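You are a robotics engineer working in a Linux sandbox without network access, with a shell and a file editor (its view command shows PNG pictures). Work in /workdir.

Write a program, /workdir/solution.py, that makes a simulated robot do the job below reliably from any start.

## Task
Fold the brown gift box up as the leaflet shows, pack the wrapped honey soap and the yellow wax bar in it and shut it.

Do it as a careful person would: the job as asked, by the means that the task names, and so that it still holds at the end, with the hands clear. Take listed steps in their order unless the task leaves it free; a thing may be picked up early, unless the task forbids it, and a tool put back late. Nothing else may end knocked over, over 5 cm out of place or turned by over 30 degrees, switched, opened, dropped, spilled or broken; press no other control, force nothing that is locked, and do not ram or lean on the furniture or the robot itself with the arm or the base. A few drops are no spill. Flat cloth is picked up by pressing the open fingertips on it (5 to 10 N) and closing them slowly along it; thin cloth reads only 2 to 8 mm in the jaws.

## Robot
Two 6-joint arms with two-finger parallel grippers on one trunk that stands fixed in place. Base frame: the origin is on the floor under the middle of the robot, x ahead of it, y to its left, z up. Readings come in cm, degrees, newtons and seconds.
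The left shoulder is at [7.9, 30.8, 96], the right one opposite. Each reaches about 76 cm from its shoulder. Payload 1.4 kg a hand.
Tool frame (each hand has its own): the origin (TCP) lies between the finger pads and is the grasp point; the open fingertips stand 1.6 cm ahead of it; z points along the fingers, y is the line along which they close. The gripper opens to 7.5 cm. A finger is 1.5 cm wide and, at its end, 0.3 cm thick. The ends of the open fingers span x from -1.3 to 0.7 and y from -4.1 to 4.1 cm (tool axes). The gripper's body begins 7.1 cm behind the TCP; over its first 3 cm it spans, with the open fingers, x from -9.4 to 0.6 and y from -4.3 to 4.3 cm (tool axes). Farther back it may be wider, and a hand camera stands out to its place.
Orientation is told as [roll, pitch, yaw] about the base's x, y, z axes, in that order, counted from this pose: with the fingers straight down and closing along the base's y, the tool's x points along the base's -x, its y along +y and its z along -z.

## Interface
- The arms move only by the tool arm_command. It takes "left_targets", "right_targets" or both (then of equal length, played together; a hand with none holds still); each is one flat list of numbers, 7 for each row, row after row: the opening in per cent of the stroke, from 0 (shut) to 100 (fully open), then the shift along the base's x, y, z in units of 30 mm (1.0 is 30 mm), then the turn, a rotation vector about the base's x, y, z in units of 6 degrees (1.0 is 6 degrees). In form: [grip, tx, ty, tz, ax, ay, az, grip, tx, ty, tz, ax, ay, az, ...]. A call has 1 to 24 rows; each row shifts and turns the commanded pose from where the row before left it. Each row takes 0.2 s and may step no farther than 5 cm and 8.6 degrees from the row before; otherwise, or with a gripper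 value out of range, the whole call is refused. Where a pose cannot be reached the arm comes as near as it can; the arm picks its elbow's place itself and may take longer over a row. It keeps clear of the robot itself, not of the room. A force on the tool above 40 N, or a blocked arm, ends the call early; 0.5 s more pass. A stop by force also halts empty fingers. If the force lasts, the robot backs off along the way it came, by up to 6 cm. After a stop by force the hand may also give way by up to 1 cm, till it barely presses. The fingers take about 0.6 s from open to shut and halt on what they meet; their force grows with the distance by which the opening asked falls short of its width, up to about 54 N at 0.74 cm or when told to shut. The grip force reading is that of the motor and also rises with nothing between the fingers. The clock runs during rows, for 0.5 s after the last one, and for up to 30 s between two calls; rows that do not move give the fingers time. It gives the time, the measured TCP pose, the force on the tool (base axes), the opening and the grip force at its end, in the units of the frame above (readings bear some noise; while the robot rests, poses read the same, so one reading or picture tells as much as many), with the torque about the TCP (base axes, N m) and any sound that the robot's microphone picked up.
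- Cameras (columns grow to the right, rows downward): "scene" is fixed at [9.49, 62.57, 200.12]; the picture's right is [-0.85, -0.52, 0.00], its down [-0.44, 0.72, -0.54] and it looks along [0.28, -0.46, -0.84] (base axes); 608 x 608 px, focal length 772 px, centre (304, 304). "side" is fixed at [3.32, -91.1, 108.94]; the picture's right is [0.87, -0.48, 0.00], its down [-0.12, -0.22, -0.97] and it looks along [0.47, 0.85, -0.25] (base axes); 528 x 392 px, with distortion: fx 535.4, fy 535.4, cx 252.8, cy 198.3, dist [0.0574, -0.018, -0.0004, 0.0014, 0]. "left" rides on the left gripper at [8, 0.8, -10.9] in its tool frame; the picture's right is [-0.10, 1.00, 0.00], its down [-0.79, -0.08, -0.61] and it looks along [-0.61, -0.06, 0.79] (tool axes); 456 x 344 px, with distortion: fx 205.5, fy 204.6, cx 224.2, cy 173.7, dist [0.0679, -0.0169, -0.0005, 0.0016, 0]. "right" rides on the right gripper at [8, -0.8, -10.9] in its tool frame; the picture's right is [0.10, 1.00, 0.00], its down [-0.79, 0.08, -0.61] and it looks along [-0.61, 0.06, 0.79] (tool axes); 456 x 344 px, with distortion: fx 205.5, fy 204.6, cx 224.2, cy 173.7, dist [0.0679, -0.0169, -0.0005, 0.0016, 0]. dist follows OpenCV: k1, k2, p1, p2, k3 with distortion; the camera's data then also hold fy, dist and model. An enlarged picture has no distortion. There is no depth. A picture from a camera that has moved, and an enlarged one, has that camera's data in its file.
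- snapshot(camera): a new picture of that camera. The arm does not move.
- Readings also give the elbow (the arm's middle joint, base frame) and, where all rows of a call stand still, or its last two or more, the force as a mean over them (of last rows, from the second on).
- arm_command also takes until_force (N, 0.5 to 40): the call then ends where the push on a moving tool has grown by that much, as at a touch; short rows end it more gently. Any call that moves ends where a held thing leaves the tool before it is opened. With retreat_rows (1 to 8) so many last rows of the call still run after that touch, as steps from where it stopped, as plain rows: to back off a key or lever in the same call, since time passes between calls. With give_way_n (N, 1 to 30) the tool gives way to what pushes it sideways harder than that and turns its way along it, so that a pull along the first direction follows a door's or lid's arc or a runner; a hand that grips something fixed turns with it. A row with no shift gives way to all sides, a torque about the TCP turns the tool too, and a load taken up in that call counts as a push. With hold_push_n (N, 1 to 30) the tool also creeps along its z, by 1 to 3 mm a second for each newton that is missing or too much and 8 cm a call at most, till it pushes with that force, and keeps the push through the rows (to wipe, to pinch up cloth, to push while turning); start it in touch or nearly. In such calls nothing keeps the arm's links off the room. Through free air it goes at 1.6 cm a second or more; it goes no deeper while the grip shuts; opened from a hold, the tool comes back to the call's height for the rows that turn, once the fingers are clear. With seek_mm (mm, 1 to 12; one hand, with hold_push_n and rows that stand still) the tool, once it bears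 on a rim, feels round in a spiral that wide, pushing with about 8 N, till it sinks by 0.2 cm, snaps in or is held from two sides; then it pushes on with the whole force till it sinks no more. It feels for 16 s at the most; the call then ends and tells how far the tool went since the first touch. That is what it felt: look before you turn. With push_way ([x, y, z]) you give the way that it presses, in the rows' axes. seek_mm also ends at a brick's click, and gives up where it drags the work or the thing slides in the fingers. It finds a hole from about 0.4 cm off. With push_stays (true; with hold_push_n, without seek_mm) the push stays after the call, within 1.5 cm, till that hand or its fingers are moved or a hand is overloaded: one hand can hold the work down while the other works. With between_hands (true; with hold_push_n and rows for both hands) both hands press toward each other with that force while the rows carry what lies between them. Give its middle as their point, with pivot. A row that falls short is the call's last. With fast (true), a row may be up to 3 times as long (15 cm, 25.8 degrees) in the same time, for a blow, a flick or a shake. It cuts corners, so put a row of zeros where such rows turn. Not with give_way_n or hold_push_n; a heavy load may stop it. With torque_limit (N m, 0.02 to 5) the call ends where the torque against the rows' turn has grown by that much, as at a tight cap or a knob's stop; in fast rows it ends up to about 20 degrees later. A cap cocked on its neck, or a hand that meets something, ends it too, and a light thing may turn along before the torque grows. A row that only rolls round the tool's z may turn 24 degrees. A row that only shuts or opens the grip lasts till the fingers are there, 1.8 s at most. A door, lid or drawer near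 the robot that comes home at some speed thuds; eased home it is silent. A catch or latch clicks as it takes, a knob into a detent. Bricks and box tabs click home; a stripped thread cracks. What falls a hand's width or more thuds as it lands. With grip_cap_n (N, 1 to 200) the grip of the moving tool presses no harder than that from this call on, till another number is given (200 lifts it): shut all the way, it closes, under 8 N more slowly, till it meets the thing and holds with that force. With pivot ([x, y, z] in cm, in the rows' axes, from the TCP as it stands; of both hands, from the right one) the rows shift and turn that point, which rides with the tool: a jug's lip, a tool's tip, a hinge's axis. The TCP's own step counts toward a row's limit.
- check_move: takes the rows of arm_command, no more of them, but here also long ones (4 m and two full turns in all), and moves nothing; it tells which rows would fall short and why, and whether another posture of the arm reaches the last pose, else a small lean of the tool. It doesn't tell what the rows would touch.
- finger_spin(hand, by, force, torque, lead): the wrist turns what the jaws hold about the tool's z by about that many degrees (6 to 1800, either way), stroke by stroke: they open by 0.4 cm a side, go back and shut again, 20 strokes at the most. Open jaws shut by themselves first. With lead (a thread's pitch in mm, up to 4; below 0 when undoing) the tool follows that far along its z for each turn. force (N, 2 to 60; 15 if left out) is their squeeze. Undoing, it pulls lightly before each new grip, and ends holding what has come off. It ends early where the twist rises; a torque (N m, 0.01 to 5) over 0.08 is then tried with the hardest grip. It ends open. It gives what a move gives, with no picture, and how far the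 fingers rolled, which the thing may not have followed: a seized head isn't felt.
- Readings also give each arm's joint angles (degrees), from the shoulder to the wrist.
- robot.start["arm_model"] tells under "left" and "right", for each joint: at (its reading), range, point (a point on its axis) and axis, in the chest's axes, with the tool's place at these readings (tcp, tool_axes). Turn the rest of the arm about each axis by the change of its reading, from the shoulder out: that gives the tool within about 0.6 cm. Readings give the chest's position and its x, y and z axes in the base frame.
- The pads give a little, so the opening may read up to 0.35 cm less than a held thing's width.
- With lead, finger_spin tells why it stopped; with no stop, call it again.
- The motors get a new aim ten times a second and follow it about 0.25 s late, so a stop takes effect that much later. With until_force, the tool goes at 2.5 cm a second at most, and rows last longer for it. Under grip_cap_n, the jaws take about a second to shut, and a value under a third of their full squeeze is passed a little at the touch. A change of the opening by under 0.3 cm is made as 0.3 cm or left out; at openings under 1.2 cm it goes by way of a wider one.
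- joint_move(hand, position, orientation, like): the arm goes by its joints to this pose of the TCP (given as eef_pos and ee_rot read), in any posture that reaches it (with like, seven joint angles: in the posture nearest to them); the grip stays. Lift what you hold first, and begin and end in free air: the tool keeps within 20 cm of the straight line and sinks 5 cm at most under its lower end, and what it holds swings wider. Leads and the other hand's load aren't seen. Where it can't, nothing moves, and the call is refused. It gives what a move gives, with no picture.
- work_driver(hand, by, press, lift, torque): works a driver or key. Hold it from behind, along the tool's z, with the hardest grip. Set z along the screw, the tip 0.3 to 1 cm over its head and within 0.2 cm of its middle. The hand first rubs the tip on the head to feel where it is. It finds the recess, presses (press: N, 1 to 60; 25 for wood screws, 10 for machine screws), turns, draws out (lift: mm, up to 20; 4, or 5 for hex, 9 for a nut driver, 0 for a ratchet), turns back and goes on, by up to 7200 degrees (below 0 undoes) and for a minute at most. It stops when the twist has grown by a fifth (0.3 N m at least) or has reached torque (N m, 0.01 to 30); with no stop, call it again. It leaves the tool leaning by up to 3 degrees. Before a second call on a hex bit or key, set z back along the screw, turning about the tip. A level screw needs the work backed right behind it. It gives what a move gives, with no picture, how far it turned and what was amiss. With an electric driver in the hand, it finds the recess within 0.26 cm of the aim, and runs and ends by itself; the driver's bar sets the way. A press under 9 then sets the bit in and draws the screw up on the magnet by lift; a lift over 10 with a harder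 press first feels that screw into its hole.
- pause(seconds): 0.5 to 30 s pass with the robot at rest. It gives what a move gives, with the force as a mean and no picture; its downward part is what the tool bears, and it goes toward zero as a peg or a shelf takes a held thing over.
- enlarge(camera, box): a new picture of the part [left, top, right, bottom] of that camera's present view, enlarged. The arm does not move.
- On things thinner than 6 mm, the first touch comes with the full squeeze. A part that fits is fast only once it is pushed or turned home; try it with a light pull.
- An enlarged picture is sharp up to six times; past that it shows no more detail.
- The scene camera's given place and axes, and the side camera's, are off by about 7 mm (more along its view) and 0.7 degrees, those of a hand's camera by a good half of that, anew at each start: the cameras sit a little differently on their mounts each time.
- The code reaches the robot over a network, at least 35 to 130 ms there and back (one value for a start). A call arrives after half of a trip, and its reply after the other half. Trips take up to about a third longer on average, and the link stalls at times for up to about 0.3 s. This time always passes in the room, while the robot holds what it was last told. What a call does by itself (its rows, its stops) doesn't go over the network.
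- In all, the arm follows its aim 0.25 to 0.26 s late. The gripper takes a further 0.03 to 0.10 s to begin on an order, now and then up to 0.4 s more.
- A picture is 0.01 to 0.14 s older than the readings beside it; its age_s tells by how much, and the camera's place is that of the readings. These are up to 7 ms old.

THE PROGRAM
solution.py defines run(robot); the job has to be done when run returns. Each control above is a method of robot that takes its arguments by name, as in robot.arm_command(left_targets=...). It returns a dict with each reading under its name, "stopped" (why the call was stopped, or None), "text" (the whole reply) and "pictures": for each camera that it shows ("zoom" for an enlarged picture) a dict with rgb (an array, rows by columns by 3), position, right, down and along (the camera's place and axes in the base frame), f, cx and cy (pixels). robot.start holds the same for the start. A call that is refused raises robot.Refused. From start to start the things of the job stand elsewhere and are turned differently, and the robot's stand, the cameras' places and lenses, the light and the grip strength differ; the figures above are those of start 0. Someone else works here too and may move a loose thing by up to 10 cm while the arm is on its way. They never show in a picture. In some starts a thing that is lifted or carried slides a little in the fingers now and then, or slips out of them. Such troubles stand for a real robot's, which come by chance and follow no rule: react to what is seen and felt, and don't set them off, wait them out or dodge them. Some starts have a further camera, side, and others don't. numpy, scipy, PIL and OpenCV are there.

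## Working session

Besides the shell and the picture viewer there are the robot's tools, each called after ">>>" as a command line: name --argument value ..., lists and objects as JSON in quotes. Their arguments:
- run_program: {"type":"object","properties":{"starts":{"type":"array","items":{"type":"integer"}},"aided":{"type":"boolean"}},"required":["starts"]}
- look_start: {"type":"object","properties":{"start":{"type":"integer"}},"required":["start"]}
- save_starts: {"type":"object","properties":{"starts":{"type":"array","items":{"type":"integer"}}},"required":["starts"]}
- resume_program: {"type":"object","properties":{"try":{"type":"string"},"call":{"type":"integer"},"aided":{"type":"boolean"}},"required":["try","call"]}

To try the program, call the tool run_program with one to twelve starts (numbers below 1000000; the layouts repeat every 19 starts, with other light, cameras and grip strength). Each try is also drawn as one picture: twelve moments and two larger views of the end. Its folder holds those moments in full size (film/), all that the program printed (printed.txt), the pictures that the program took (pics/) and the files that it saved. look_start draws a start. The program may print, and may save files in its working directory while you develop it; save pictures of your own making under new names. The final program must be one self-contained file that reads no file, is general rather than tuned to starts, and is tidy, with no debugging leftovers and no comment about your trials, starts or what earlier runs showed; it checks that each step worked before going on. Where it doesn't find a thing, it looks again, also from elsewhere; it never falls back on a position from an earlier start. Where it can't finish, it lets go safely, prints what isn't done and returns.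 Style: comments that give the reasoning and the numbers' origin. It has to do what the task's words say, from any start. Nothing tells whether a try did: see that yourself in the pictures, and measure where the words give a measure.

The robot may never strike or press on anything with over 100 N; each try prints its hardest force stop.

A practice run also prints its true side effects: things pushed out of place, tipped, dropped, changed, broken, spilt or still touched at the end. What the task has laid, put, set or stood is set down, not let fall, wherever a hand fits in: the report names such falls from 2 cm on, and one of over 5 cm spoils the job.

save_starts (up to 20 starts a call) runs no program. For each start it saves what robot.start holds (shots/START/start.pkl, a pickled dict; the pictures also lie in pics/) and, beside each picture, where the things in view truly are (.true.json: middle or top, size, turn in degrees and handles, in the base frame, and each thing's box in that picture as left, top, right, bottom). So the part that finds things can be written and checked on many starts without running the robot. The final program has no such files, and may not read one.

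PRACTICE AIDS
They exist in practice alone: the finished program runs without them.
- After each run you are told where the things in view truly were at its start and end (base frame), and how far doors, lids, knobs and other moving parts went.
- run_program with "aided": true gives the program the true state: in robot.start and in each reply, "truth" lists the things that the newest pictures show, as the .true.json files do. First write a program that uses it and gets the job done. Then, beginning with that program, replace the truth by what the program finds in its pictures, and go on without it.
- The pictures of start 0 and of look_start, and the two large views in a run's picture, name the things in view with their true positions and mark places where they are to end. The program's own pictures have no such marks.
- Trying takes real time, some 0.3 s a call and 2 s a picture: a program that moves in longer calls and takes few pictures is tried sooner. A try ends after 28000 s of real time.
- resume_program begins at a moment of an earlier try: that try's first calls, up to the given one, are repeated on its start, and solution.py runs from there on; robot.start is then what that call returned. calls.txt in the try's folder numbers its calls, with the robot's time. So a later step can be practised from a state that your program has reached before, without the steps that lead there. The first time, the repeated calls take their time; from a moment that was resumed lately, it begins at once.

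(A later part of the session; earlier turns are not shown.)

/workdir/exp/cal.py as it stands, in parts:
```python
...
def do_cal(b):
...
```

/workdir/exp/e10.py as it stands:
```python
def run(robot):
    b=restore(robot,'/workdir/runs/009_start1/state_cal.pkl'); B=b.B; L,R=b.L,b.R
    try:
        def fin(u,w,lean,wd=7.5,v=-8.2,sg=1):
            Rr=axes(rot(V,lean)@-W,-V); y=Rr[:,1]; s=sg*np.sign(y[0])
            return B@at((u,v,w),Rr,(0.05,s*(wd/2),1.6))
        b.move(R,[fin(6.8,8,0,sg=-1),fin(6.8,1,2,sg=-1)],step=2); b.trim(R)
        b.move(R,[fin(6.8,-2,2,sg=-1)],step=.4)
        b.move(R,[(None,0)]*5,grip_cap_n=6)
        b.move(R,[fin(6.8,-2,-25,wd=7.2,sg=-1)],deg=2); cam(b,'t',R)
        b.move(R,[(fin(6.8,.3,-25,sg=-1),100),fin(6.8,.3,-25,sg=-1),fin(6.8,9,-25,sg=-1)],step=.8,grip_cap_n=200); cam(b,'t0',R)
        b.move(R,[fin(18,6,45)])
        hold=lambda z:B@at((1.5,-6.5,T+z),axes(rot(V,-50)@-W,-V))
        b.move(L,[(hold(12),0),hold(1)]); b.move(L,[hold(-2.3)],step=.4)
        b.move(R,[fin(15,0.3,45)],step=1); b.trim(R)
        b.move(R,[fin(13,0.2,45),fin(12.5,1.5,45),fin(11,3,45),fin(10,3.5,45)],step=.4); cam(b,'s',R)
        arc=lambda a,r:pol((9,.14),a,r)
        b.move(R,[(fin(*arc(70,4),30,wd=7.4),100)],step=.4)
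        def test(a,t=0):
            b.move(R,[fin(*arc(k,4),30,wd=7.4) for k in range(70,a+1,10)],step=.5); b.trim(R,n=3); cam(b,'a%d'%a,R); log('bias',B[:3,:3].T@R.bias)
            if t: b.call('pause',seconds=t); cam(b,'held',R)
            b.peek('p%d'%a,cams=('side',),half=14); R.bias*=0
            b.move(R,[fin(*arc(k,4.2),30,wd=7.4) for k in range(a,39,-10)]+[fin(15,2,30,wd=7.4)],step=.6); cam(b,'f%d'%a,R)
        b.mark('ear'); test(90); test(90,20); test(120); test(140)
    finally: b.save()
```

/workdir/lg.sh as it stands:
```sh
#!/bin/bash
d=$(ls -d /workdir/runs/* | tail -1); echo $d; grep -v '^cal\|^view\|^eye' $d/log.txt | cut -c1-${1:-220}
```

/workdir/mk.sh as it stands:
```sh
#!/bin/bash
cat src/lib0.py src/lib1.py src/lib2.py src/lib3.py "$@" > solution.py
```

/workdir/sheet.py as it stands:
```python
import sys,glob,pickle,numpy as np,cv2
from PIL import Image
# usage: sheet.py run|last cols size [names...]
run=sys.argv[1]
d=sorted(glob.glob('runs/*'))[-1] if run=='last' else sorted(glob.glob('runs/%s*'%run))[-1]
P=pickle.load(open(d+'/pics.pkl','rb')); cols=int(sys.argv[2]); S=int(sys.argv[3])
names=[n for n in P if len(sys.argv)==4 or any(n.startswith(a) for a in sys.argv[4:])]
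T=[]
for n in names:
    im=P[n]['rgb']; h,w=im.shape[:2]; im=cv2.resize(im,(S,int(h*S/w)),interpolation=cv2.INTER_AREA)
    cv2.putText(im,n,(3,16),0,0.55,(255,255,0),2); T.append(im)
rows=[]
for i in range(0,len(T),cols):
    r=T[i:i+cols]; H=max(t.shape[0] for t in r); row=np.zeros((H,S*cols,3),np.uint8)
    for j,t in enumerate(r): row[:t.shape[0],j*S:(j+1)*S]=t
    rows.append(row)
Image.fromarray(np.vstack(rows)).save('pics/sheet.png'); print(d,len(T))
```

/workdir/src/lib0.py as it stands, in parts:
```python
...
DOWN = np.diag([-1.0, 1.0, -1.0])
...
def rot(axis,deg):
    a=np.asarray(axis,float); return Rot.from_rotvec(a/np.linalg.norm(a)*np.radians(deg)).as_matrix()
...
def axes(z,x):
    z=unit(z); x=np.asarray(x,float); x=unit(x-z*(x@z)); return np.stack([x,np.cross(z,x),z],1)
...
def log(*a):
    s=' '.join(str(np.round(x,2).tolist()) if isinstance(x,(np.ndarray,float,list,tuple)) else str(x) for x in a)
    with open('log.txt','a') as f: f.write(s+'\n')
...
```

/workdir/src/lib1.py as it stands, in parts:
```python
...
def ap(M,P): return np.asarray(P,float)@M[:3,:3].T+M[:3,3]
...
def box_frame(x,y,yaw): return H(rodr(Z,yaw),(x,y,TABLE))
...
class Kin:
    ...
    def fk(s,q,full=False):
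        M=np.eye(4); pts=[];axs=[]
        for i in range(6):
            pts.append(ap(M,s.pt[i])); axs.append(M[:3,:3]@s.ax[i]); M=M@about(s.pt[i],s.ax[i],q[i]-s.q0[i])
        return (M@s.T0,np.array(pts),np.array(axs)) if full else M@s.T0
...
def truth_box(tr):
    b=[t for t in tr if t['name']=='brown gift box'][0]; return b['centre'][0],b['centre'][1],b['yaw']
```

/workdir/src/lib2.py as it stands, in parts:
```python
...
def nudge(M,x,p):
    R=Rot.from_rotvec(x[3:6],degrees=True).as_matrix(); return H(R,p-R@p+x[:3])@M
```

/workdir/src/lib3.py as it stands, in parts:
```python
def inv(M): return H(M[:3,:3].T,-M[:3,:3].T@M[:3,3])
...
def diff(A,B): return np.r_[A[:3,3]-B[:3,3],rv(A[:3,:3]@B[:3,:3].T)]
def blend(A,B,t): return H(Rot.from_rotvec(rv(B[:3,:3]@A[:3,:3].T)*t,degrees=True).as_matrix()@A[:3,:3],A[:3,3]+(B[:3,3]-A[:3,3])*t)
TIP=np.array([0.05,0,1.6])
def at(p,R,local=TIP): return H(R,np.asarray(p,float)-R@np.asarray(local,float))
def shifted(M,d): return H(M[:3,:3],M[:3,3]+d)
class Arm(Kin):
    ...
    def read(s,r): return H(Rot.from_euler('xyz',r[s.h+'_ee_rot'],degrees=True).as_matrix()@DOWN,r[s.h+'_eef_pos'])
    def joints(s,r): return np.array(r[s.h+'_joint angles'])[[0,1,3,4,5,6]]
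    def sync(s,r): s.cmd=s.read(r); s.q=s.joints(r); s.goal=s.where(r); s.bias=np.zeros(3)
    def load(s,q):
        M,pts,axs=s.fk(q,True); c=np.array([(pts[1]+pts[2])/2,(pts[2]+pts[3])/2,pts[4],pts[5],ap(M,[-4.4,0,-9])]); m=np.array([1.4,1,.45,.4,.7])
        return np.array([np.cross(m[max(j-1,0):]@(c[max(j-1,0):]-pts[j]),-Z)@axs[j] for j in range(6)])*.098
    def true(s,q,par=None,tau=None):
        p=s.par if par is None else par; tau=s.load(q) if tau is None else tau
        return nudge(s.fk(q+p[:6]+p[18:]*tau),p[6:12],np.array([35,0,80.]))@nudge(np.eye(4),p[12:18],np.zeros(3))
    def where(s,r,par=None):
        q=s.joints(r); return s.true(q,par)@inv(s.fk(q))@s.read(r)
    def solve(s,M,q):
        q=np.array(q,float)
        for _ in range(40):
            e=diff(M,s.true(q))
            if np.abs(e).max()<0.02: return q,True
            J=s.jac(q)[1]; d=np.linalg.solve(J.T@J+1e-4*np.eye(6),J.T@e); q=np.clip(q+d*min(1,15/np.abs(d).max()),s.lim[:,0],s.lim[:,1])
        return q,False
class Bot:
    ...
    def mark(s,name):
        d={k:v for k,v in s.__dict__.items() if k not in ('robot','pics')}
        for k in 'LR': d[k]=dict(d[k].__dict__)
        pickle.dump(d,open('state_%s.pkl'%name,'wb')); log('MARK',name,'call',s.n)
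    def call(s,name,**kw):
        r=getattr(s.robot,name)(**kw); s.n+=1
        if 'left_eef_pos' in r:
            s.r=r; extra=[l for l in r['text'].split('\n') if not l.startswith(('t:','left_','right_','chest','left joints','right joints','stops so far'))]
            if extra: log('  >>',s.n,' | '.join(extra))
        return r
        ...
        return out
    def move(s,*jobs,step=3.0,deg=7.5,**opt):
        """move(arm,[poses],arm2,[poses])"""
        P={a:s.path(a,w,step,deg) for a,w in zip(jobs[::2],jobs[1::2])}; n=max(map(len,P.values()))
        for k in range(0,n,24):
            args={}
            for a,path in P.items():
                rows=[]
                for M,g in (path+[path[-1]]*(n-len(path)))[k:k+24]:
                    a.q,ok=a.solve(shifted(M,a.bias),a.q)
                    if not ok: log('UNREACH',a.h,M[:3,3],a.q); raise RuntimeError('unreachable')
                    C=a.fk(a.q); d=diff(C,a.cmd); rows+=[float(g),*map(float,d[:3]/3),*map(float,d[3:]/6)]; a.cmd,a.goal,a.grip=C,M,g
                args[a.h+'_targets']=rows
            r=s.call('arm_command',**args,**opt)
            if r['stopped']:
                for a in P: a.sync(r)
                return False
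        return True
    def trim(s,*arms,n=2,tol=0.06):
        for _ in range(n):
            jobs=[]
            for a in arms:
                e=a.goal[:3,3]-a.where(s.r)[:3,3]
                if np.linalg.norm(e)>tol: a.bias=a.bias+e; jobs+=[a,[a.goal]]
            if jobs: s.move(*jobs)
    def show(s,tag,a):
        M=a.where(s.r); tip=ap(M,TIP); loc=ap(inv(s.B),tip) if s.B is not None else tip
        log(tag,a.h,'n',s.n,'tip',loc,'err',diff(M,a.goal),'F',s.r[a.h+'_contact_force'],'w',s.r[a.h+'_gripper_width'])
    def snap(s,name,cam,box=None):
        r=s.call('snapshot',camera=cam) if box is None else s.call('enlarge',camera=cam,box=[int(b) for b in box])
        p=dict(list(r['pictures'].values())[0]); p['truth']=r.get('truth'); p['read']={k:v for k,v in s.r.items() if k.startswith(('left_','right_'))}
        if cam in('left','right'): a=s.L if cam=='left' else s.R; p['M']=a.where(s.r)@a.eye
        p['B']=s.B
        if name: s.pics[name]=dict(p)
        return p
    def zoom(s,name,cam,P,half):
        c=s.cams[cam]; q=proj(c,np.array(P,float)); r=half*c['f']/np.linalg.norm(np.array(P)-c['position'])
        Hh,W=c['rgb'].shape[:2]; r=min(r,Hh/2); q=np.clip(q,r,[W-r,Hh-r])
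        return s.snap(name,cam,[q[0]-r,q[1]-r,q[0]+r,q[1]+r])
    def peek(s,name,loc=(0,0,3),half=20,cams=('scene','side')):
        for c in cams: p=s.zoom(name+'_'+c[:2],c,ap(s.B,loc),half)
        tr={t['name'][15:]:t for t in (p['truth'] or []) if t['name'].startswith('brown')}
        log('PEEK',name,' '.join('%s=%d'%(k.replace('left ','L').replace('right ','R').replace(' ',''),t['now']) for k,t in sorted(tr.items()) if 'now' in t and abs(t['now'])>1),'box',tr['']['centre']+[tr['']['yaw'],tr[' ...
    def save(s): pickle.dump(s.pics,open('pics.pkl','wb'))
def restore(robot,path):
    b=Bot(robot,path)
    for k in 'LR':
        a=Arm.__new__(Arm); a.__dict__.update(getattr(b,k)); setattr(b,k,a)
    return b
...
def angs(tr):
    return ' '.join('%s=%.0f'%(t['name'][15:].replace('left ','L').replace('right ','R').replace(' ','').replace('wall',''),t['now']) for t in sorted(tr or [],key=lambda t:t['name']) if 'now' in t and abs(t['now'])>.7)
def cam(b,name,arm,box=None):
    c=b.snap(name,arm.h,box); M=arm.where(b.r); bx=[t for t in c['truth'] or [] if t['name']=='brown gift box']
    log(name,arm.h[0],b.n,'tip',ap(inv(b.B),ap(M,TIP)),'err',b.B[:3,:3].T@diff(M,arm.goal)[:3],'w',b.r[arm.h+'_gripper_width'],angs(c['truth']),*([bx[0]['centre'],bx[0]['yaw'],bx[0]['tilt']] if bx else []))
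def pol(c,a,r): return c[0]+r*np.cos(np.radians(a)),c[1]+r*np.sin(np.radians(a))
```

>>> resume_program --try "009_start1" --call 36 --aided true

```text
start 1: the program crashed; ended at 91 s after 24 calls; force stops 0; side effects: gate box is still touched; gate box front is still touched; picture: runs/021_start1/film.png
truly, at the start (base frame, cm): brown gift box middle [35.6, -8.9, 74.1], turned -98.0 degrees; wrapped honey soap middle [48.4, 18.2, 75.0], turned 131.0 degrees; brown gift box inside top [36.0, -9.0, 74.3], turned -98.0 degrees; yellow wax bar middle [48.1, -35.0, 74.8], turned -161.0 degrees; brown gift box right inner wall middle [33.0, -28.2, 74.1], turned to 0.0 degrees (shut 90.0, open 0.0); brown gift box left inner wall middle [38.2, 10.3, 74.1], turned to 0.0 degrees (shut 90.0, open 0.0); brown gift box right wall top middle [33.4, -24.8, 74.1], turned to 0.0 degrees (shut 90.0, open 0.0); brown gift box left wall top middle [37.7, 6.9, 74.1], turned to 0.0 degrees (shut 90.0, open 0.0); brown gift box right outer wall middle [33.9, -21.3, 74.1], turned to -0.0 degrees (shut 90.0, open 0.0); brown gift box left front ear middle [28.8, 3.5, 74.1], turned to -0.0 degrees (shut 90.0, open 0.0); brown gift box right front ear middle [25.7, -19.1, 74.1], turned to -0.0 degrees (shut 90.0, open 0.0); brown gift box right back ear middle [42.4, -21.3, 74.1], turned to 0.0 degrees (shut 90.0, open 0.0); brown gift box left outer wall middle [37.3, 3.5, 74.1], turned to -0.0 degrees (shut 90.0, open 0.0)
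truly, at the end (base frame, cm): brown gift box middle [35.4, -9.0, 74.1], turned -98.0 degrees; wrapped honey soap middle [48.4, 18.2, 75.0], turned 131.0 degrees; brown gift box inside top [35.8, -9.0, 74.3], turned -98.0 degrees; yellow wax bar middle [48.1, -35.0, 74.8], turned -161.0 degrees; brown gift box front wall middle [26.9, -7.8, 74.1], turned to 0.0 degrees (shut 90.0, open 0.0); brown gift box right front ear middle [25.5, -19.1, 74.2], turned to 1.4 degrees (shut 90.0, open 0.0); brown gift box right outer wall middle [33.7, -21.4, 74.2], turned to 0.0 degrees (shut 90.0, open 0.0); brown gift box left front ear middle [28.6, 3.4, 74.2], turned to 0.1 degrees (shut 90.0, open 0.0); brown gift box right wall top middle [33.2, -24.8, 74.2], turned to -0.0 degrees (shut 90.0, open 0.0); brown gift box back wall middle [43.9, -10.1, 74.2], turned to -0.0 degrees (shut 90.0, open 0.0); brown gift box left outer wall middle [37.1, 3.4, 74.2], turned to 0.0 degrees (shut 90.0, open 0.0); brown gift box right inner wall middle [32.8, -28.2, 74.2], turned to -0.0 degrees (shut 90.0, open 0.0); brown gift box right back ear middle [42.2, -21.4, 74.2], turned to 0.0 degrees (shut 90.0, open 0.0); brown gift box left wall top middle [37.5, 6.9, 74.2], turned to -0.0 degrees (shut 90.0, open 0.0); brown gift box left back ear middle [45.2, 1.2, 74.2], turned to 0.0 degrees (shut 90.0, open 0.0); brown gift box left inner wall middle [38.0, 10.3, 74.2], turned to -0.0 degrees (shut 90.0, open 0.0)
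truly, parts that move: brown gift box right inner wall turns from 90 (shut) to 0 (open) degrees: 0 at the start, 0 to 0 on the way, -0 at the end; brown gift box left inner wall turns from 90 (shut) to 0 (open) degrees: 0 at the start, 0 to 0 on the way, -0 at the end; brown gift box right wall top turns from 90 (shut) to 0 (open) degrees: 0 at the start, 0 to 0 on the way, -0 at the end; brown gift box left wall top turns from 90 (shut) to 0 (open) degrees: 0 at the start, 0 to 0 on the way, -0 at the end; brown gift box right outer wall turns from 90 (shut) to 0 (open) degrees: -0 at the start, -0 to -0 on the way, 0 at the end; brown gift box left front ear turns from 90 (shut) to 0 (open) degrees: -0 at the start, -0 to 0.1 on the way, 0.1 at the end; brown gift box right front ear turns from 90 (shut) to 0 (open) degrees: -0 at the start, -0 to 1.4 on the way, 1.4 at the end; brown gift box right back ear turns from 90 (shut) to 0 (open) degrees: 0 at the start, 0 to 0 on the way, 0 at the end
Traceback (most recent call last):
  File "solution.py", line 381, in run
    b.mark('ear'); test(90); test(90,20); test(120); test(140)
                   ~~~~^^^^
  File "solution.py", line 380, in test
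    b.move(R,[fin(*arc(k,4.2),30,wd=7.4) for k in range(a,39,-10)]+[fin(15,2,30,wd=7.4)],step=.6); cam(b,'f%d'%a,R)
    ~~~~~~^^^^^^^^^^^^^^^^^^^^^^^^^^^^^^^^^^^^^^^^^^^^^^^^^^^^^^^^^^^^^^^^^^^^^^^^^^^^^^^^^^^^^^^
  File "solution.py", line 280, in move
    r=s.call('arm_command',**args,**opt)
  File "solution.py", line 255, in call
    r=getattr(s.robot,name)(**kw); s.n+=1
Refused: row 1 steps farther than a row can; nothing moved
```

```bash
cd /workdir; ./lg.sh; python3 sheet.py last 4 400 p a
```

```text
/workdir/runs/021_start1
  >> 39 right hand out of reach, approached as far as the arm can: row 7 (row 7: the arm would meet the robot's body; short by 0.4 cm and 0.0 degrees)
t r 42 tip [9.93, -8.09, 1.08] err [-0.12, 0.11, 1.57] w 3.13 Rfrontear=1 [35.5, -9.1, 74.2] -97.0 0
t0 r 44 tip [10.46, -8.3, 11.27] err [0.24, -0.09, 0.68] w 7.48 Rfrontear=1 [35.4, -8.8, 74.2] -98.0 0
  >> 48 right hand out of reach, approached as far as the arm can: row 6 (row 6: the arm would meet the robot's body; short by 0.9 cm and 0.0 degrees)
  >> 49 right hand out of reach, approached as far as the arm can: row 1 (row 1: the arm would meet the robot's body; short by 2.8 cm and 0.0 degrees)
  >> 50 right hand out of reach, approached as far as the arm can: row 1 (row 1: the arm would meet the robot's body; short by 2.8 cm and 0.0 degrees)
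s r 52 tip [8.48, -8.65, 8.82] err [1.13, -0.42, 2.67] w 7.48 Rfrontear=1 [35.4, -9.0, 74.1] -98.0 0
MARK ear call 53
a90 r 58 tip [5.78, -8.26, 5.94] err [-0.01, -0.03, -0.05] w 7.48 Rfrontear=1 [35.4, -9.0, 74.1] -98.0 0
bias [-3.26, 0.11, -7.81]
PEEK p90 Rfrontear=1 box [35.4, -9.0, 74.1, -98.0, 0.0]
runs/021_start1 2
```

```bash
cd /workdir; cat > exp/e11.py <<'E'
def run(robot):
    b=restore(robot,'/workdir/runs/009_start1/state_cal.pkl'); B=b.B; L,R=b.L,b.R
    import re
    def chk(**paths):
        args={}
        for h,P in paths.items():
            a=L if h=='left' else R; M0=a.cmd; rows=[]
            for M in P:
                d=diff(M,M0); rows+=[50.,*map(float,d[:3]/3),*map(float,d[3:]/6)]; M0=M
            args[h+'_targets']=rows
        return robot.check_move(**args)
    first=True
    for name,Rr in (('fwd',DOWN),('in',rot(Z,90)@DOWN),('in+30',rot(Y,-30)@rot(Z,90)@DOWN),('side45',rot(X,45)@DOWN),('side80',rot(X,80)@DOWN),('diag',rot(Z,45)@rot(X,70)@DOWN)):
        for y in (-5,-25):
            out=[]
            for z in (74,80,88):
                P=[at((36,y,92),DOWN)]+[at((x,y,z),Rr) for x in np.arange(36,13,-1.)]
                r=chk(right=P)
                if first: log(r.keys(),r['text'][:900]); first=False
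                m=re.search(r'row (\d+): ([^;]*); short by ([\d.]+)',r['text'])
                out.append((z,38-int(m[1]),m[2][-12:],m[3]) if m else (z,r['text'][:60]))
            log(name,y,str(out))
E
./mk.sh exp/cal.py exp/e11.py
```

```text
(no output)
```

>>> resume_program --try "009_start1" --call 36

```text
start 1: the program ran to its end; ended at 52 s after 36 calls; force stops 0; side effects: none; picture: runs/022_start1/film.png
truly, at the start (base frame, cm): brown gift box middle [35.6, -8.9, 74.1], turned -98.0 degrees; wrapped honey soap middle [48.4, 18.2, 75.0], turned 131.0 degrees; brown gift box inside top [36.0, -9.0, 74.3], turned -98.0 degrees; yellow wax bar middle [48.1, -35.0, 74.8], turned -161.0 degrees; brown gift box right inner wall middle [33.0, -28.2, 74.1], turned to 0.0 degrees (shut 90.0, open 0.0); brown gift box left inner wall middle [38.2, 10.3, 74.1], turned to 0.0 degrees (shut 90.0, open 0.0); brown gift box right wall top middle [33.4, -24.8, 74.1], turned to 0.0 degrees (shut 90.0, open 0.0); brown gift box left wall top middle [37.7, 6.9, 74.1], turned to 0.0 degrees (shut 90.0, open 0.0); brown gift box right outer wall middle [33.9, -21.3, 74.1], turned to -0.0 degrees (shut 90.0, open 0.0); brown gift box left front ear middle [28.8, 3.5, 74.1], turned to -0.0 degrees (shut 90.0, open 0.0); brown gift box right front ear middle [25.7, -19.1, 74.1], turned to -0.0 degrees (shut 90.0, open 0.0); brown gift box right back ear middle [42.4, -21.3, 74.1], turned to 0.0 degrees (shut 90.0, open 0.0); brown gift box left outer wall middle [37.3, 3.5, 74.1], turned to -0.0 degrees (shut 90.0, open 0.0)
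truly, at the end (base frame, cm): brown gift box middle [35.6, -8.9, 74.1], turned -98.0 degrees; wrapped honey soap middle [48.4, 18.2, 75.0], turned 131.0 degrees; brown gift box inside top [36.0, -9.0, 74.3], turned -98.0 degrees; yellow wax bar middle [48.1, -35.0, 74.8], turned -161.0 degrees; brown gift box right inner wall middle [33.0, -28.2, 74.1], turned to 0.0 degrees (shut 90.0, open 0.0); brown gift box right wall top middle [33.4, -24.8, 74.1], turned to 0.0 degrees (shut 90.0, open 0.0); brown gift box right outer wall middle [33.9, -21.3, 74.1], turned to -0.0 degrees (shut 90.0, open 0.0); brown gift box right front ear middle [25.7, -19.1, 74.1], turned to -0.0 degrees (shut 90.0, open 0.0); brown gift box right back ear middle [42.4, -21.3, 74.1], turned to 0.0 degrees (shut 90.0, open 0.0); brown gift box right lid wing middle [51.0, -21.6, 74.1], turned to 0.0 degrees (shut 90.0, open 0.0); brown gift box left inner wall middle [38.2, 10.3, 74.1], turned to 0.0 degrees (shut 90.0, open 0.0); brown gift box front wall middle [27.1, -7.8, 74.1], turned to 0.0 degrees (shut 90.0, open 0.0); brown gift box back wall middle [44.1, -10.1, 74.1], turned to -0.0 degrees (shut 90.0, open 0.0); brown gift box left wall top middle [37.7, 6.9, 74.1], turned to 0.0 degrees (shut 90.0, open 0.0); brown gift box left front ear middle [28.8, 3.5, 74.1], turned to -0.0 degrees (shut 90.0, open 0.0); brown gift box lid middle [52.4, -11.2, 74.1], turned to -0.0 degrees (shut 90.0, open 0.0)
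truly, parts that move: brown gift box right inner wall turns from 90 (shut) to 0 (open) degrees: 0 at the start, 0 to 0 on the way, 0 at the end; brown gift box left inner wall turns from 90 (shut) to 0 (open) degrees: 0 at the start, 0 to 0 on the way, 0 at the end; brown gift box right wall top turns from 90 (shut) to 0 (open) degrees: 0 at the start, 0 to 0 on the way, 0 at the end; brown gift box left wall top turns from 90 (shut) to 0 (open) degrees: 0 at the start, 0 to 0 on the way, 0 at the end; brown gift box right outer wall turns from 90 (shut) to 0 (open) degrees: -0 at the start, -0 to -0 on the way, -0 at the end; brown gift box left front ear turns from 90 (shut) to 0 (open) degrees: -0 at the start, -0 to -0 on the way, -0 at the end; brown gift box right front ear turns from 90 (shut) to 0 (open) degrees: -0 at the start, -0 to -0 on the way, -0 at the end; brown gift box right back ear turns from 90 (shut) to 0 (open) degrees: 0 at the start, 0 to 0 on the way, 0 at the end
```

```bash
cd /workdir; ./lg.sh 1000
```

```text
/workdir/runs/022_start1
dict_keys(['stopped', 'text', 'right hand would fall short', 'pictures']) right hand would fall short: row 22, 23, 24 (row 22: the arm would meet the robot's body; short by 1.1 cm and 0.0 degrees; no clear posture reaches the last pose from here)
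fwd -5 [(74, 16, "robot's body", '1.1'), (80, 16, "robot's body", '1.1'), (88, 'every row is in reach')]
fwd -25 [(74, 19, "robot's body", '1.3'), (80, 21, "robot's body", '0.6'), (88, 19, "robot's body", '0.6')]
in -5 [(74, 22, "robot's body", '0.9'), (80, 22, "robot's body", '0.4'), (88, 'every row is in reach')]
in -25 [(74, 22, "robot's body", '0.9'), (80, 22, "robot's body", '0.4'), (88, 17, "robot's body", '0.7')]
in+30 -5 [(74, 26, "robot's body", '0.5'), (80, 25, "robot's body", '1.2'), (88, 19, "robot's body", '0.9')]
in+30 -25 [(74, 26, "robot's body", '0.5'), (80, 25, "robot's body", '1.2'), (88, 19, "robot's body", '0.8')]
side45 -5 [(74, 26, "robot's body", '0.5'), (80, 16, "robot's body", '1.1'), (88, 16, "robot's body", '1.1')]
side45 -25 [(74, 26, "robot's body", '0.5'), (80, 18, "robot's body", '1.1'), (88, 20, "robot's body", '0.5')]
side80 -5 [(74, 24, 'he shoulder)', '1.2'), (80, 26, "robot's body", '0.6'), (88, 16, 'he shoulder)', '1.3')]
side80 -25 [(74, 16, "robot's body", '1.1'), (80, 26, "robot's body", '0.5'), (88, 36, 'he shoulder)', '0.5')]
diag -5 [(74, 36, 'he shoulder)', '2.2'), (80, 36, 'he shoulder)', '2.0'), (88, 36, 'he shoulder)', '1.2')]
diag -25 [(74, 36, 'he shoulder)', '4.8'), (80, 36, 'he shoulder)', '4.3'), (88, 36, 'he shoulder)', '2.3')]
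```

```bash
cd /workdir; sed -i 's/v=-8.2,sg=1/v=8.0,sg=1/; s/(1.5,-6.5,T+z)/(1.5,6.5,T+z)/' exp/e10.py; sed -i 's/b.move(R,\[fin(18,6,45)\])/b.move(R,[fin(18,6,45)]); b.B=B=box_frame(*truth_box(b.pics["t0"]["truth"]))/' exp/e10.py; ./mk.sh exp/cal.py exp/e10.py
```

```text
(no output)
```

>>> resume_program --try "009_start1" --call 36 --aided true

```text
start 1: the program ran to its end; ended at 156 s after 54 calls; force stops 0; side effects: gate box back is still touched; picture: runs/023_start1/film.png
truly, at the start (base frame, cm): brown gift box middle [35.6, -8.9, 74.1], turned -98.0 degrees; wrapped honey soap middle [48.4, 18.2, 75.0], turned 131.0 degrees; brown gift box inside top [36.0, -9.0, 74.3], turned -98.0 degrees; yellow wax bar middle [48.1, -35.0, 74.8], turned -161.0 degrees; brown gift box right inner wall middle [33.0, -28.2, 74.1], turned to 0.0 degrees (shut 90.0, open 0.0); brown gift box left inner wall middle [38.2, 10.3, 74.1], turned to 0.0 degrees (shut 90.0, open 0.0); brown gift box right wall top middle [33.4, -24.8, 74.1], turned to 0.0 degrees (shut 90.0, open 0.0); brown gift box left wall top middle [37.7, 6.9, 74.1], turned to 0.0 degrees (shut 90.0, open 0.0); brown gift box right outer wall middle [33.9, -21.3, 74.1], turned to -0.0 degrees (shut 90.0, open 0.0); brown gift box left front ear middle [28.8, 3.5, 74.1], turned to -0.0 degrees (shut 90.0, open 0.0); brown gift box right front ear middle [25.7, -19.1, 74.1], turned to -0.0 degrees (shut 90.0, open 0.0); brown gift box right back ear middle [42.4, -21.3, 74.1], turned to 0.0 degrees (shut 90.0, open 0.0); brown gift box left outer wall middle [37.3, 3.5, 74.1], turned to -0.0 degrees (shut 90.0, open 0.0)
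truly, at the end (base frame, cm): brown gift box middle [35.6, -9.4, 74.2], turned -98.0 degrees; wrapped honey soap middle [48.4, 18.2, 75.0], turned 131.0 degrees; brown gift box inside top [36.0, -9.5, 74.3], turned -98.0 degrees; yellow wax bar middle [48.1, -35.0, 74.8], turned -161.0 degrees; brown gift box back wall middle [44.1, -10.6, 74.1], turned to 0.0 degrees (shut 90.0, open 0.0); brown gift box right back ear middle [42.6, -19.9, 76.5], turned to 81.0 degrees (shut 90.0, open 0.0); brown gift box right outer wall middle [33.8, -21.8, 74.2], turned to 0.0 degrees (shut 90.0, open 0.0); brown gift box right wall top middle [33.3, -25.3, 74.2], turned to -0.0 degrees (shut 90.0, open 0.0); brown gift box lid middle [52.4, -11.8, 74.1], turned to 0.0 degrees (shut 90.0, open 0.0); brown gift box right lid wing middle [50.9, -22.2, 74.2], turned to 0.1 degrees (shut 90.0, open 0.0); brown gift box right inner wall middle [32.8, -28.7, 74.2], turned to -0.0 degrees (shut 90.0, open 0.0); brown gift box left back ear middle [45.5, 0.6, 74.2], turned to 0.0 degrees (shut 90.0, open 0.0); brown gift box left lid wing middle [53.9, -1.4, 74.2], turned to 0.1 degrees (shut 90.0, open 0.0); brown gift box left outer wall middle [37.3, 2.9, 74.2], turned to 0.0 degrees (shut 90.0, open 0.0); brown gift box front wall middle [27.1, -8.2, 74.2], turned to -0.0 degrees (shut 90.0, open 0.0); brown gift box right front ear middle [25.6, -19.5, 74.2], turned to -0.0 degrees (shut 90.0, open 0.0)
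truly, parts that move: brown gift box right inner wall turns from 90 (shut) to 0 (open) degrees: 0 at the start, 0 to 0 on the way, -0 at the end; brown gift box left inner wall turns from 90 (shut) to 0 (open) degrees: 0 at the start, 0 to 0 on the way, 0 at the end; brown gift box right wall top turns from 90 (shut) to 0 (open) degrees: 0 at the start, 0 to 0 on the way, -0 at the end; brown gift box left wall top turns from 90 (shut) to 0 (open) degrees: 0 at the start, 0 to 0 on the way, -0 at the end; brown gift box right outer wall turns from 90 (shut) to 0 (open) degrees: -0 at the start, -0 to -0 on the way, 0 at the end; brown gift box left front ear turns from 90 (shut) to 0 (open) degrees: -0 at the start, -0 to -0 on the way, -0 at the end; brown gift box right front ear turns from 90 (shut) to 0 (open) degrees: -0 at the start, -0 to -0 on the way, -0 at the end; brown gift box right back ear turns from 90 (shut) to 0 (open) degrees: 0 at the start, -0.1 to 144 on the way, 81 at the end
```

```bash
cd /workdir; ./lg.sh; python3 sheet.py last 4 400 p a
```

```text
/workdir/runs/023_start1
t r 43 tip [9.72, 8.3, 1.17] err [-0.33, 0.29, 1.66] w 3.37 Rbackear=3 [35.6, -9.6, 74.2] -98.0 0
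t0 r 45 tip [10.57, 8.16, 10.09] err [0.35, 0.17, -0.51] w 7.51 Rbackear=3 [35.5, -9.4, 74.2] -98.0 0
s r 53 tip [8.25, 7.88, 5.32] err [0.86, -0.13, -0.79] w 7.51 Rbackear=52 [35.6, -9.4, 74.2] -98.0 0
MARK ear call 54
a90 r 59 tip [5.79, 7.93, 6.03] err [-0.05, -0.04, 0.06] w 7.51 Rbackear=91 [35.6, -9.4, 74.2] -98.0 0
bias [-0.79, 0.28, 0.94]
PEEK p90 Rbackear=90 box [35.6, -9.4, 74.2, -98.0, 0.0]
f90 r 62 tip [12.04, 8.13, 3.75] err [0.23, 0.12, -0.09] w 7.51 Rbackear=48 [35.6, -9.4, 74.2] -98.0 0
a90 r 67 tip [5.74, 7.96, 6.04] err [-0.08, -0.0, 0.06] w 7.51 Rbackear=92 [35.6, -9.4, 74.2] -98.0 0
bias [-0.6, 0.36, 0.72]
held r 69 tip [5.71, 8.03, 6.12] err [-0.11, 0.07, 0.14] w 7.51 Rbackear=92 [35.6, -9.4, 74.2] -98.0 0
PEEK p90 Rbackear=92 box [35.6, -9.4, 74.2, -98.0, 0.0]
f90 r 72 tip [11.94, 8.24, 3.7] err [0.13, 0.23, -0.14] w 7.51 Rbackear=54 [35.6, -9.4, 74.2] -98.0 0
a120 r 77 tip [3.8, 7.93, 5.37] err [-0.02, -0.05, -0.07] w 7.51 Rbackear=123 [35.6, -9.4, 74.2] -98.0 0
bias [-0.79, 0.2, 0.36]
PEEK p120 Rbackear=122 box [35.6, -9.4, 74.2, -98.0, 0.0]
f120 r 80 tip [12.06, 8.19, 3.87] err [0.25, 0.19, 0.03] w 7.51 Rbackear=67 [35.6, -9.4, 74.2] -98.0 0
a140 r 86 tip [2.75, 8.04, 4.49] err [-0.01, 0.07, -0.06] w 7.51 Rbackear=144 [35.6, -9.4, 74.2] -98.0 0
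bias [-0.67, 0.13, 0.07]
PEEK p140 Rbackear=143 box [35.6, -9.4, 74.2, -98.0, 0.0]
f140 r 90 tip [11.98, 7.95, 3.66] err [0.17, -0.04, -0.18] w 7.51 Rbackear=81 [35.6, -9.4, 74.2] -98.0 0
runs/023_start1 6
```

View /workdir/pics/leaf4.png

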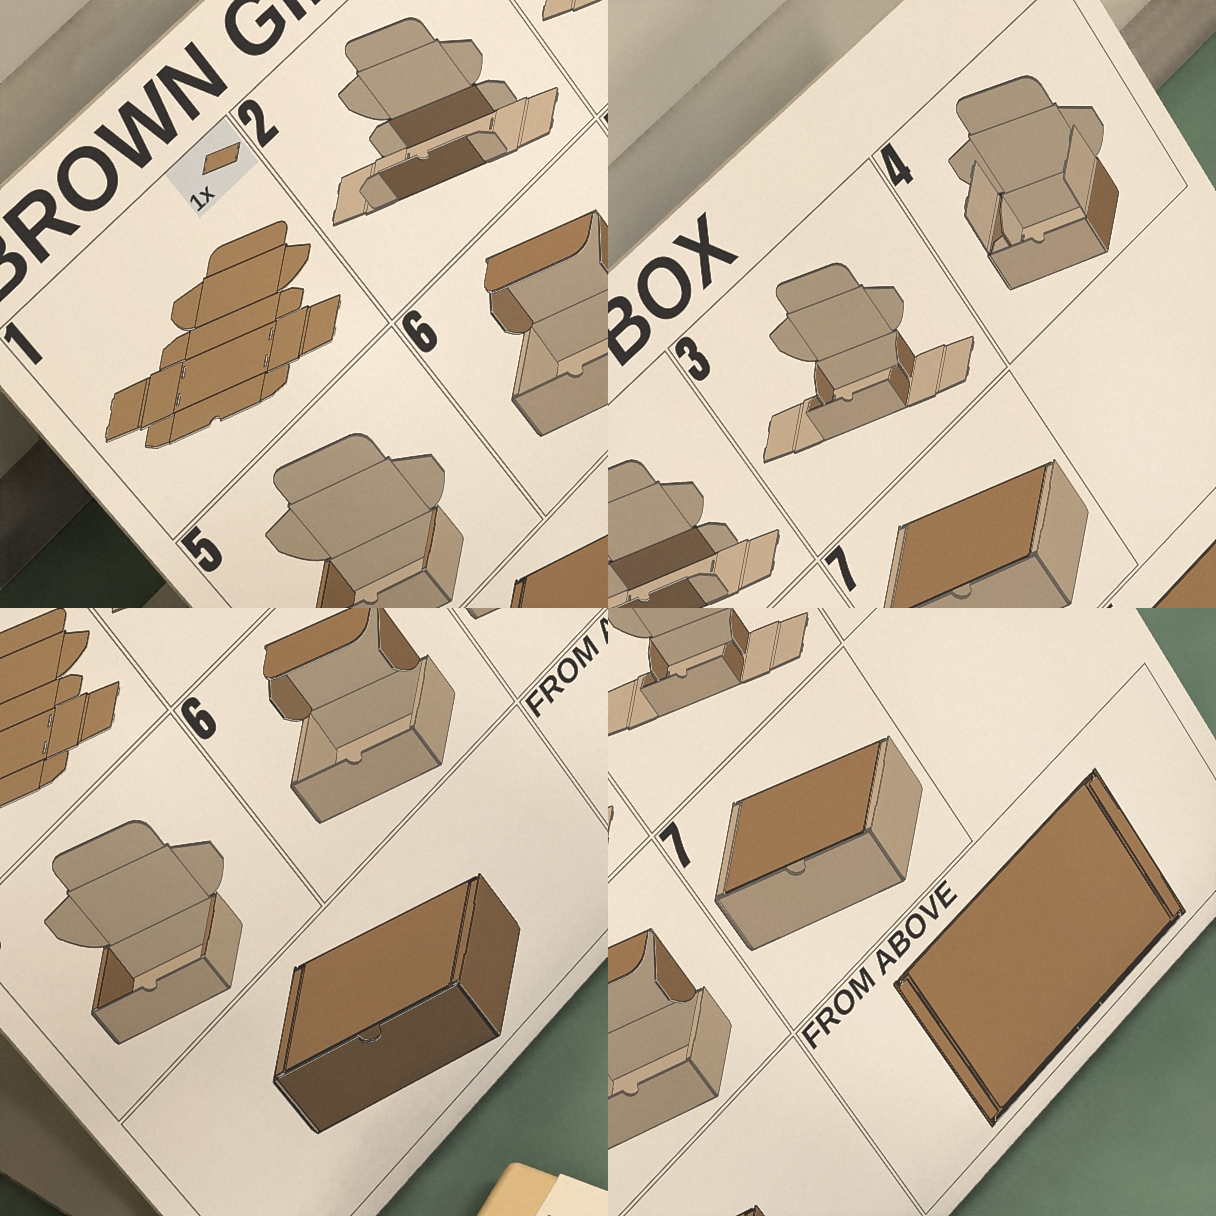

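```bash
cd /workdir
cat top.py | head -40
```

```text
import pickle, numpy as np, cv2
from PIL import Image
def proj(p,P):
    d=P-p['position']
    z=d@p['along']
    return np.stack([p['cx']+p['f']*(d@p['right'])/z, p['cy']+p['f']*(d@p['down'])/z],-1)
S=3.4
ys=np.arange(60,-60,-1/S); xs=np.arange(90,5,-1/S)
yy,xx=np.meshgrid(ys,xs)
P=np.stack([xx,yy,np.full(xx.shape,74.0)],-1)
T=[]
for s in range(19):
    p=pickle.load(open(f'shots/{s}/start.pkl','rb'))['pictures']['scene']
    q=proj(p,P).astype(np.float32)-0.5
    im=cv2.remap(p['rgb'],q[...,0],q[...,1],cv2.INTER_LINEAR)
    for x in range(10,90,10):
        r=int((90-x)*S); im[r,::3]=255; cv2.putText(im,str(x),(0,r),0,0.35,(255,255,0),1)
    for y in range(-40,41,20): im[::3,int((60-y)*S)]=255
    cv2.putText(im,str(s),(370,20),0,0.7,(255,0,0),2)
    T.append(im)
T.append(T[0]*0)
Image.fromarray(np.vstack([np.hstack(T[i:i+4]) for i in range(0,20,4)])).save('pics/top.png')
```

View /workdir/pics/top.png

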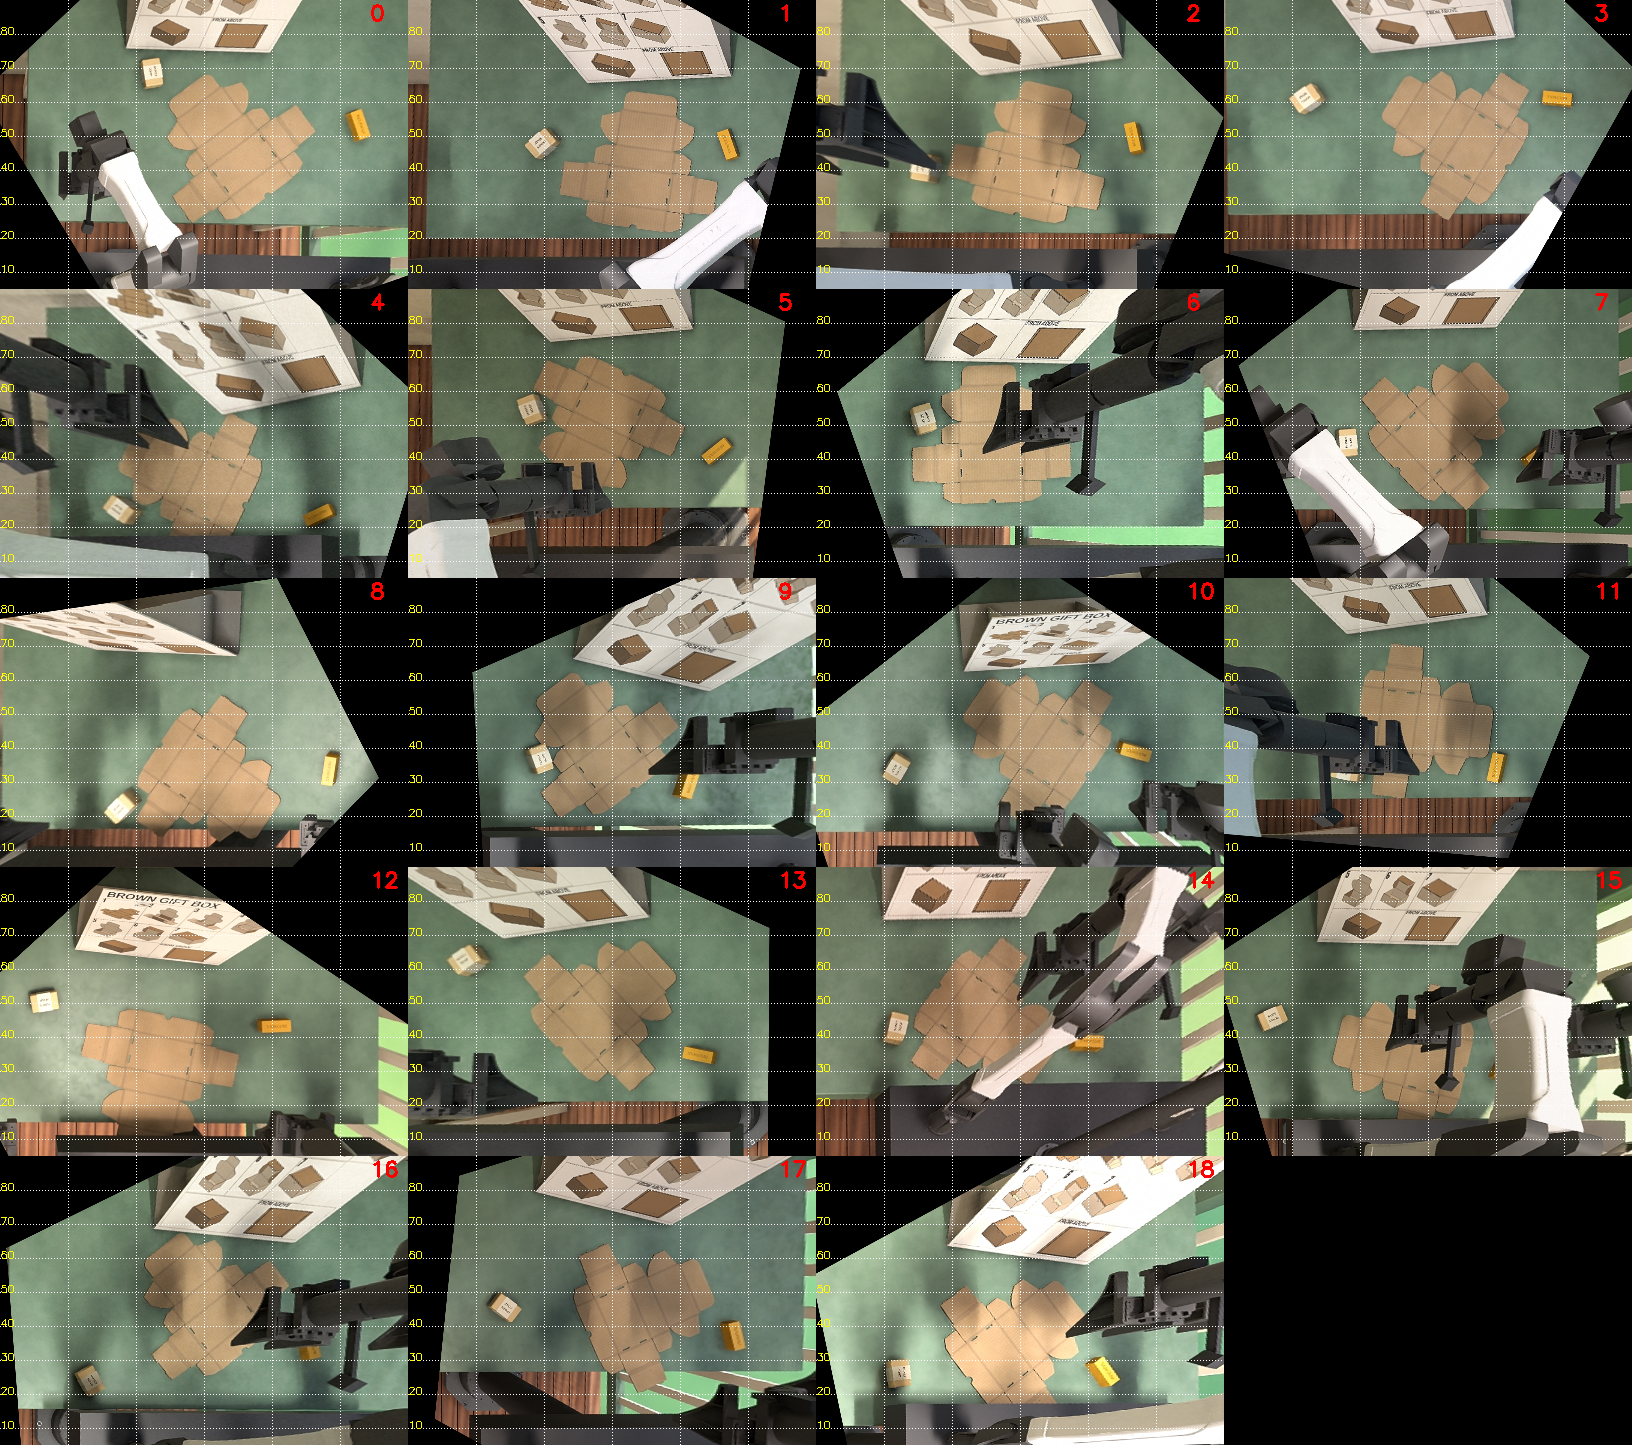

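```bash
cd /workdir
python3 - <<'E'
import re
s=open('/workdir/src/lib3.py').read()
s=s.replace("s.goal=s.where(r); s.bias=np.zeros(3)","s.goal=s.where(r); s.bias=np.zeros(3); s.push=np.zeros(6)")
old=s[s.index("    def move(s,*jobs"):s.index("    def trim(")]
new='''    def move(s,*jobs,step=3.0,deg=7.5,**opt):
        """move(arm,[poses],arm2,[poses])"""
        P={}
        for a,w in zip(jobs[::2],jobs[1::2]):
            P[a]=[]; C0=a.cmd; q=a.q
            for M,g in s.path(a,w,step,deg):
                q,ok=a.solve(nudge(shifted(M,a.bias),a.push,ap(M,TIP)),q)
                if not ok: log('UNREACH',a.h,M[:3,3],q); raise RuntimeError('unreachable')
                C=a.fk(q); d=diff(C,C0); k=int(max(np.linalg.norm(d[:3])/4.8,np.linalg.norm(d[3:])/8.4))+1
                P[a]+=[(blend(C0,C,(i+1)/k),M,g,q) for i in range(k)]; C0=C
        n=max(map(len,P.values()))
        for k in range(0,n,24):
            args={}
            for a,path in P.items():
                rows=[]
                for C,M,g,q in (path+[path[-1]]*(n-len(path)))[k:k+24]:
                    d=diff(C,a.cmd); rows+=[float(g),*map(float,d[:3]/3),*map(float,d[3:]/6)]; a.cmd,a.goal,a.grip,a.q=C,M,g,q
                args[a.h+'_targets']=rows
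            r=s.call('arm_command',**args,**opt)
            if r['stopped']:
                for a in P: a.sync(r)
                return False
        return True
    def follow(s,a,poses,gain=.7,cap=4.,keep=None,also=(),**kw):
        """one call a pose; the lag under load is added to the aim"""
        for M in poses:
            if not s.move(a,[M],*[x for o in also for x in (o,[o.goal])],**kw): return False
            s.catch_up(a,gain,cap,keep)
            for o in also: s.catch_up(o,gain,cap,Z)
        return True
    def lag(s,a):
        M=a.where(s.r); return np.r_[ap(a.goal,TIP)-ap(M,TIP),diff(a.goal,M)[3:]]
    def catch_up(s,a,gain=.7,cap=4.,keep=None):
        e=s.lag(a)
        if keep is not None: e[:3]-=keep*(e[:3]@keep)
        p=a.push+gain*e; a.push=np.r_[p[:3]*min(1,cap/(np.linalg.norm(p[:3])+1e-9)),p[3:]*min(1,4*cap/(np.linalg.norm(p[3:])+1e-9))]
'''
s=s.replace(old,new)
s=s.replace("""    log(name,arm.h[0],b.n,'tip',ap(inv(b.B),ap(M,TIP)),'err',b.B[:3,:3].T@diff(M,arm.goal)[:3],'w',b.r[arm.h+'_gripper_width'],angs(c['truth']),*([bx[0]['centre'],bx[0]['yaw'],bx[0]['tilt']] if bx else []))""",
"""    r1=lambda x:' '.join('%.1f'%k for k in x); Rb=b.B[:3,:3].T
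    log(name,arm.h[0],b.n,'tip',r1(ap(inv(b.B),ap(M,TIP))),'lag',r1(Rb@b.lag(arm)[:3]),'push',r1(Rb@arm.push[:3]),'w',b.r[arm.h+'_gripper_width'],'|',angs(c['truth']),*(['| box',r1(ap(inv(b.B),bx[0]['centre'])[:2]),bx[0]['yaw'],bx[0]['tilt']] if bx else []))""")
open('/workdir/src/lib3.py','w').write(s)
E
cat > exp/ops.py <<'E'
def sense(b,camera='scene'):
    c=b.snap(None,camera); b.B=box_frame(*truth_box(c['truth'])); log('sense',truth_box(c['truth']),angs(c['truth']))
class Crease:
    """working frame at a crease: e outward, w up, t along the crease (away from the robot)"""
    def __init__(s,B,origin,out):
        s.o=ap(B,[*origin,0]); s.e=B[:3,:3]@[*out,0]; t=np.cross(Z,s.e); s.t=t*np.sign(t[0])
    def pose(s,e,w,lean,t=0,gap=0,back=0):
        """gap>0: the outer finger's pad tip is at (e,w); gap<0: the inner finger's"""
        k=np.radians(lean); R=axes(-np.sin(k)*s.e-np.cos(k)*Z,-s.t); out=np.sign(R[:,1]@(np.cos(k)*s.e-np.sin(k)*Z))
        R=R@rot(Y,-back)
        return at(s.o+e*s.e+w*Z+t*s.t,R,(0.05,out*gap/2,1.6))
    def arc(s,a,r,lean,**k): return s.pose(*pol((0,T/2),a,r),lean,**k)
def pct(w): return min(100,w/.075)
def prelift(b,a,c,length,t=0,tilt=24,force=8):
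    e=length+.3-7.5; P=lambda w,lean,gap=7.5:c.pose(e,w,lean,t,-gap)
    b.move(a,[(P(7,2),100),P(1,2)],step=2.5); b.trim(a)
    b.move(a,[P(-2.3,2)],step=.4)
    b.move(a,[(None,0)]*5,grip_cap_n=force); w=b.r[a.h+'_gripper_width']
    b.move(a,[P(-2.3,-tilt,w+.2)],deg=2); cam(b,'pre',a)
    b.move(a,[(P(.3,-tilt),100),P(.3,-tilt),P(6,-tilt)],step=.8,grip_cap_n=200)
def hold(b,a,P,press=2.3):
    b.move(a,[(P(8),0),P(1.2)],step=2.5); b.trim(a,n=1); b.move(a,[P(T-press)],step=.4)
E
cat > exp/e12.py <<'E'
def run(robot):
    b=Bot(robot); L,R=b.L,b.R
    try:
        b.B=box_frame(*truth_box(robot.start['truth'])); b.move(L,[at((30,35,92),DOWN)],R,[at((30,-35,92),DOWN)]); do_cal(b)
        b.move(R,[(at((24,-12,82),rot(Z,90)@DOWN),0)]); b.peek('s',half=35)
        b.mark('cal')
    finally: b.save()
E
./mk.sh exp/cal.py exp/ops.py exp/e12.py; python3 - <<'E'
import json,glob
for x in json.load(open(glob.glob('/workdir/shots/15/pics/*side*.true.json')[0]))[:4]: print(str(x)[:150])
E
```

```text
Traceback (most recent call last):
  File "<stdin>", line 2, in <module>
KeyError: slice(None, 4, None)
```

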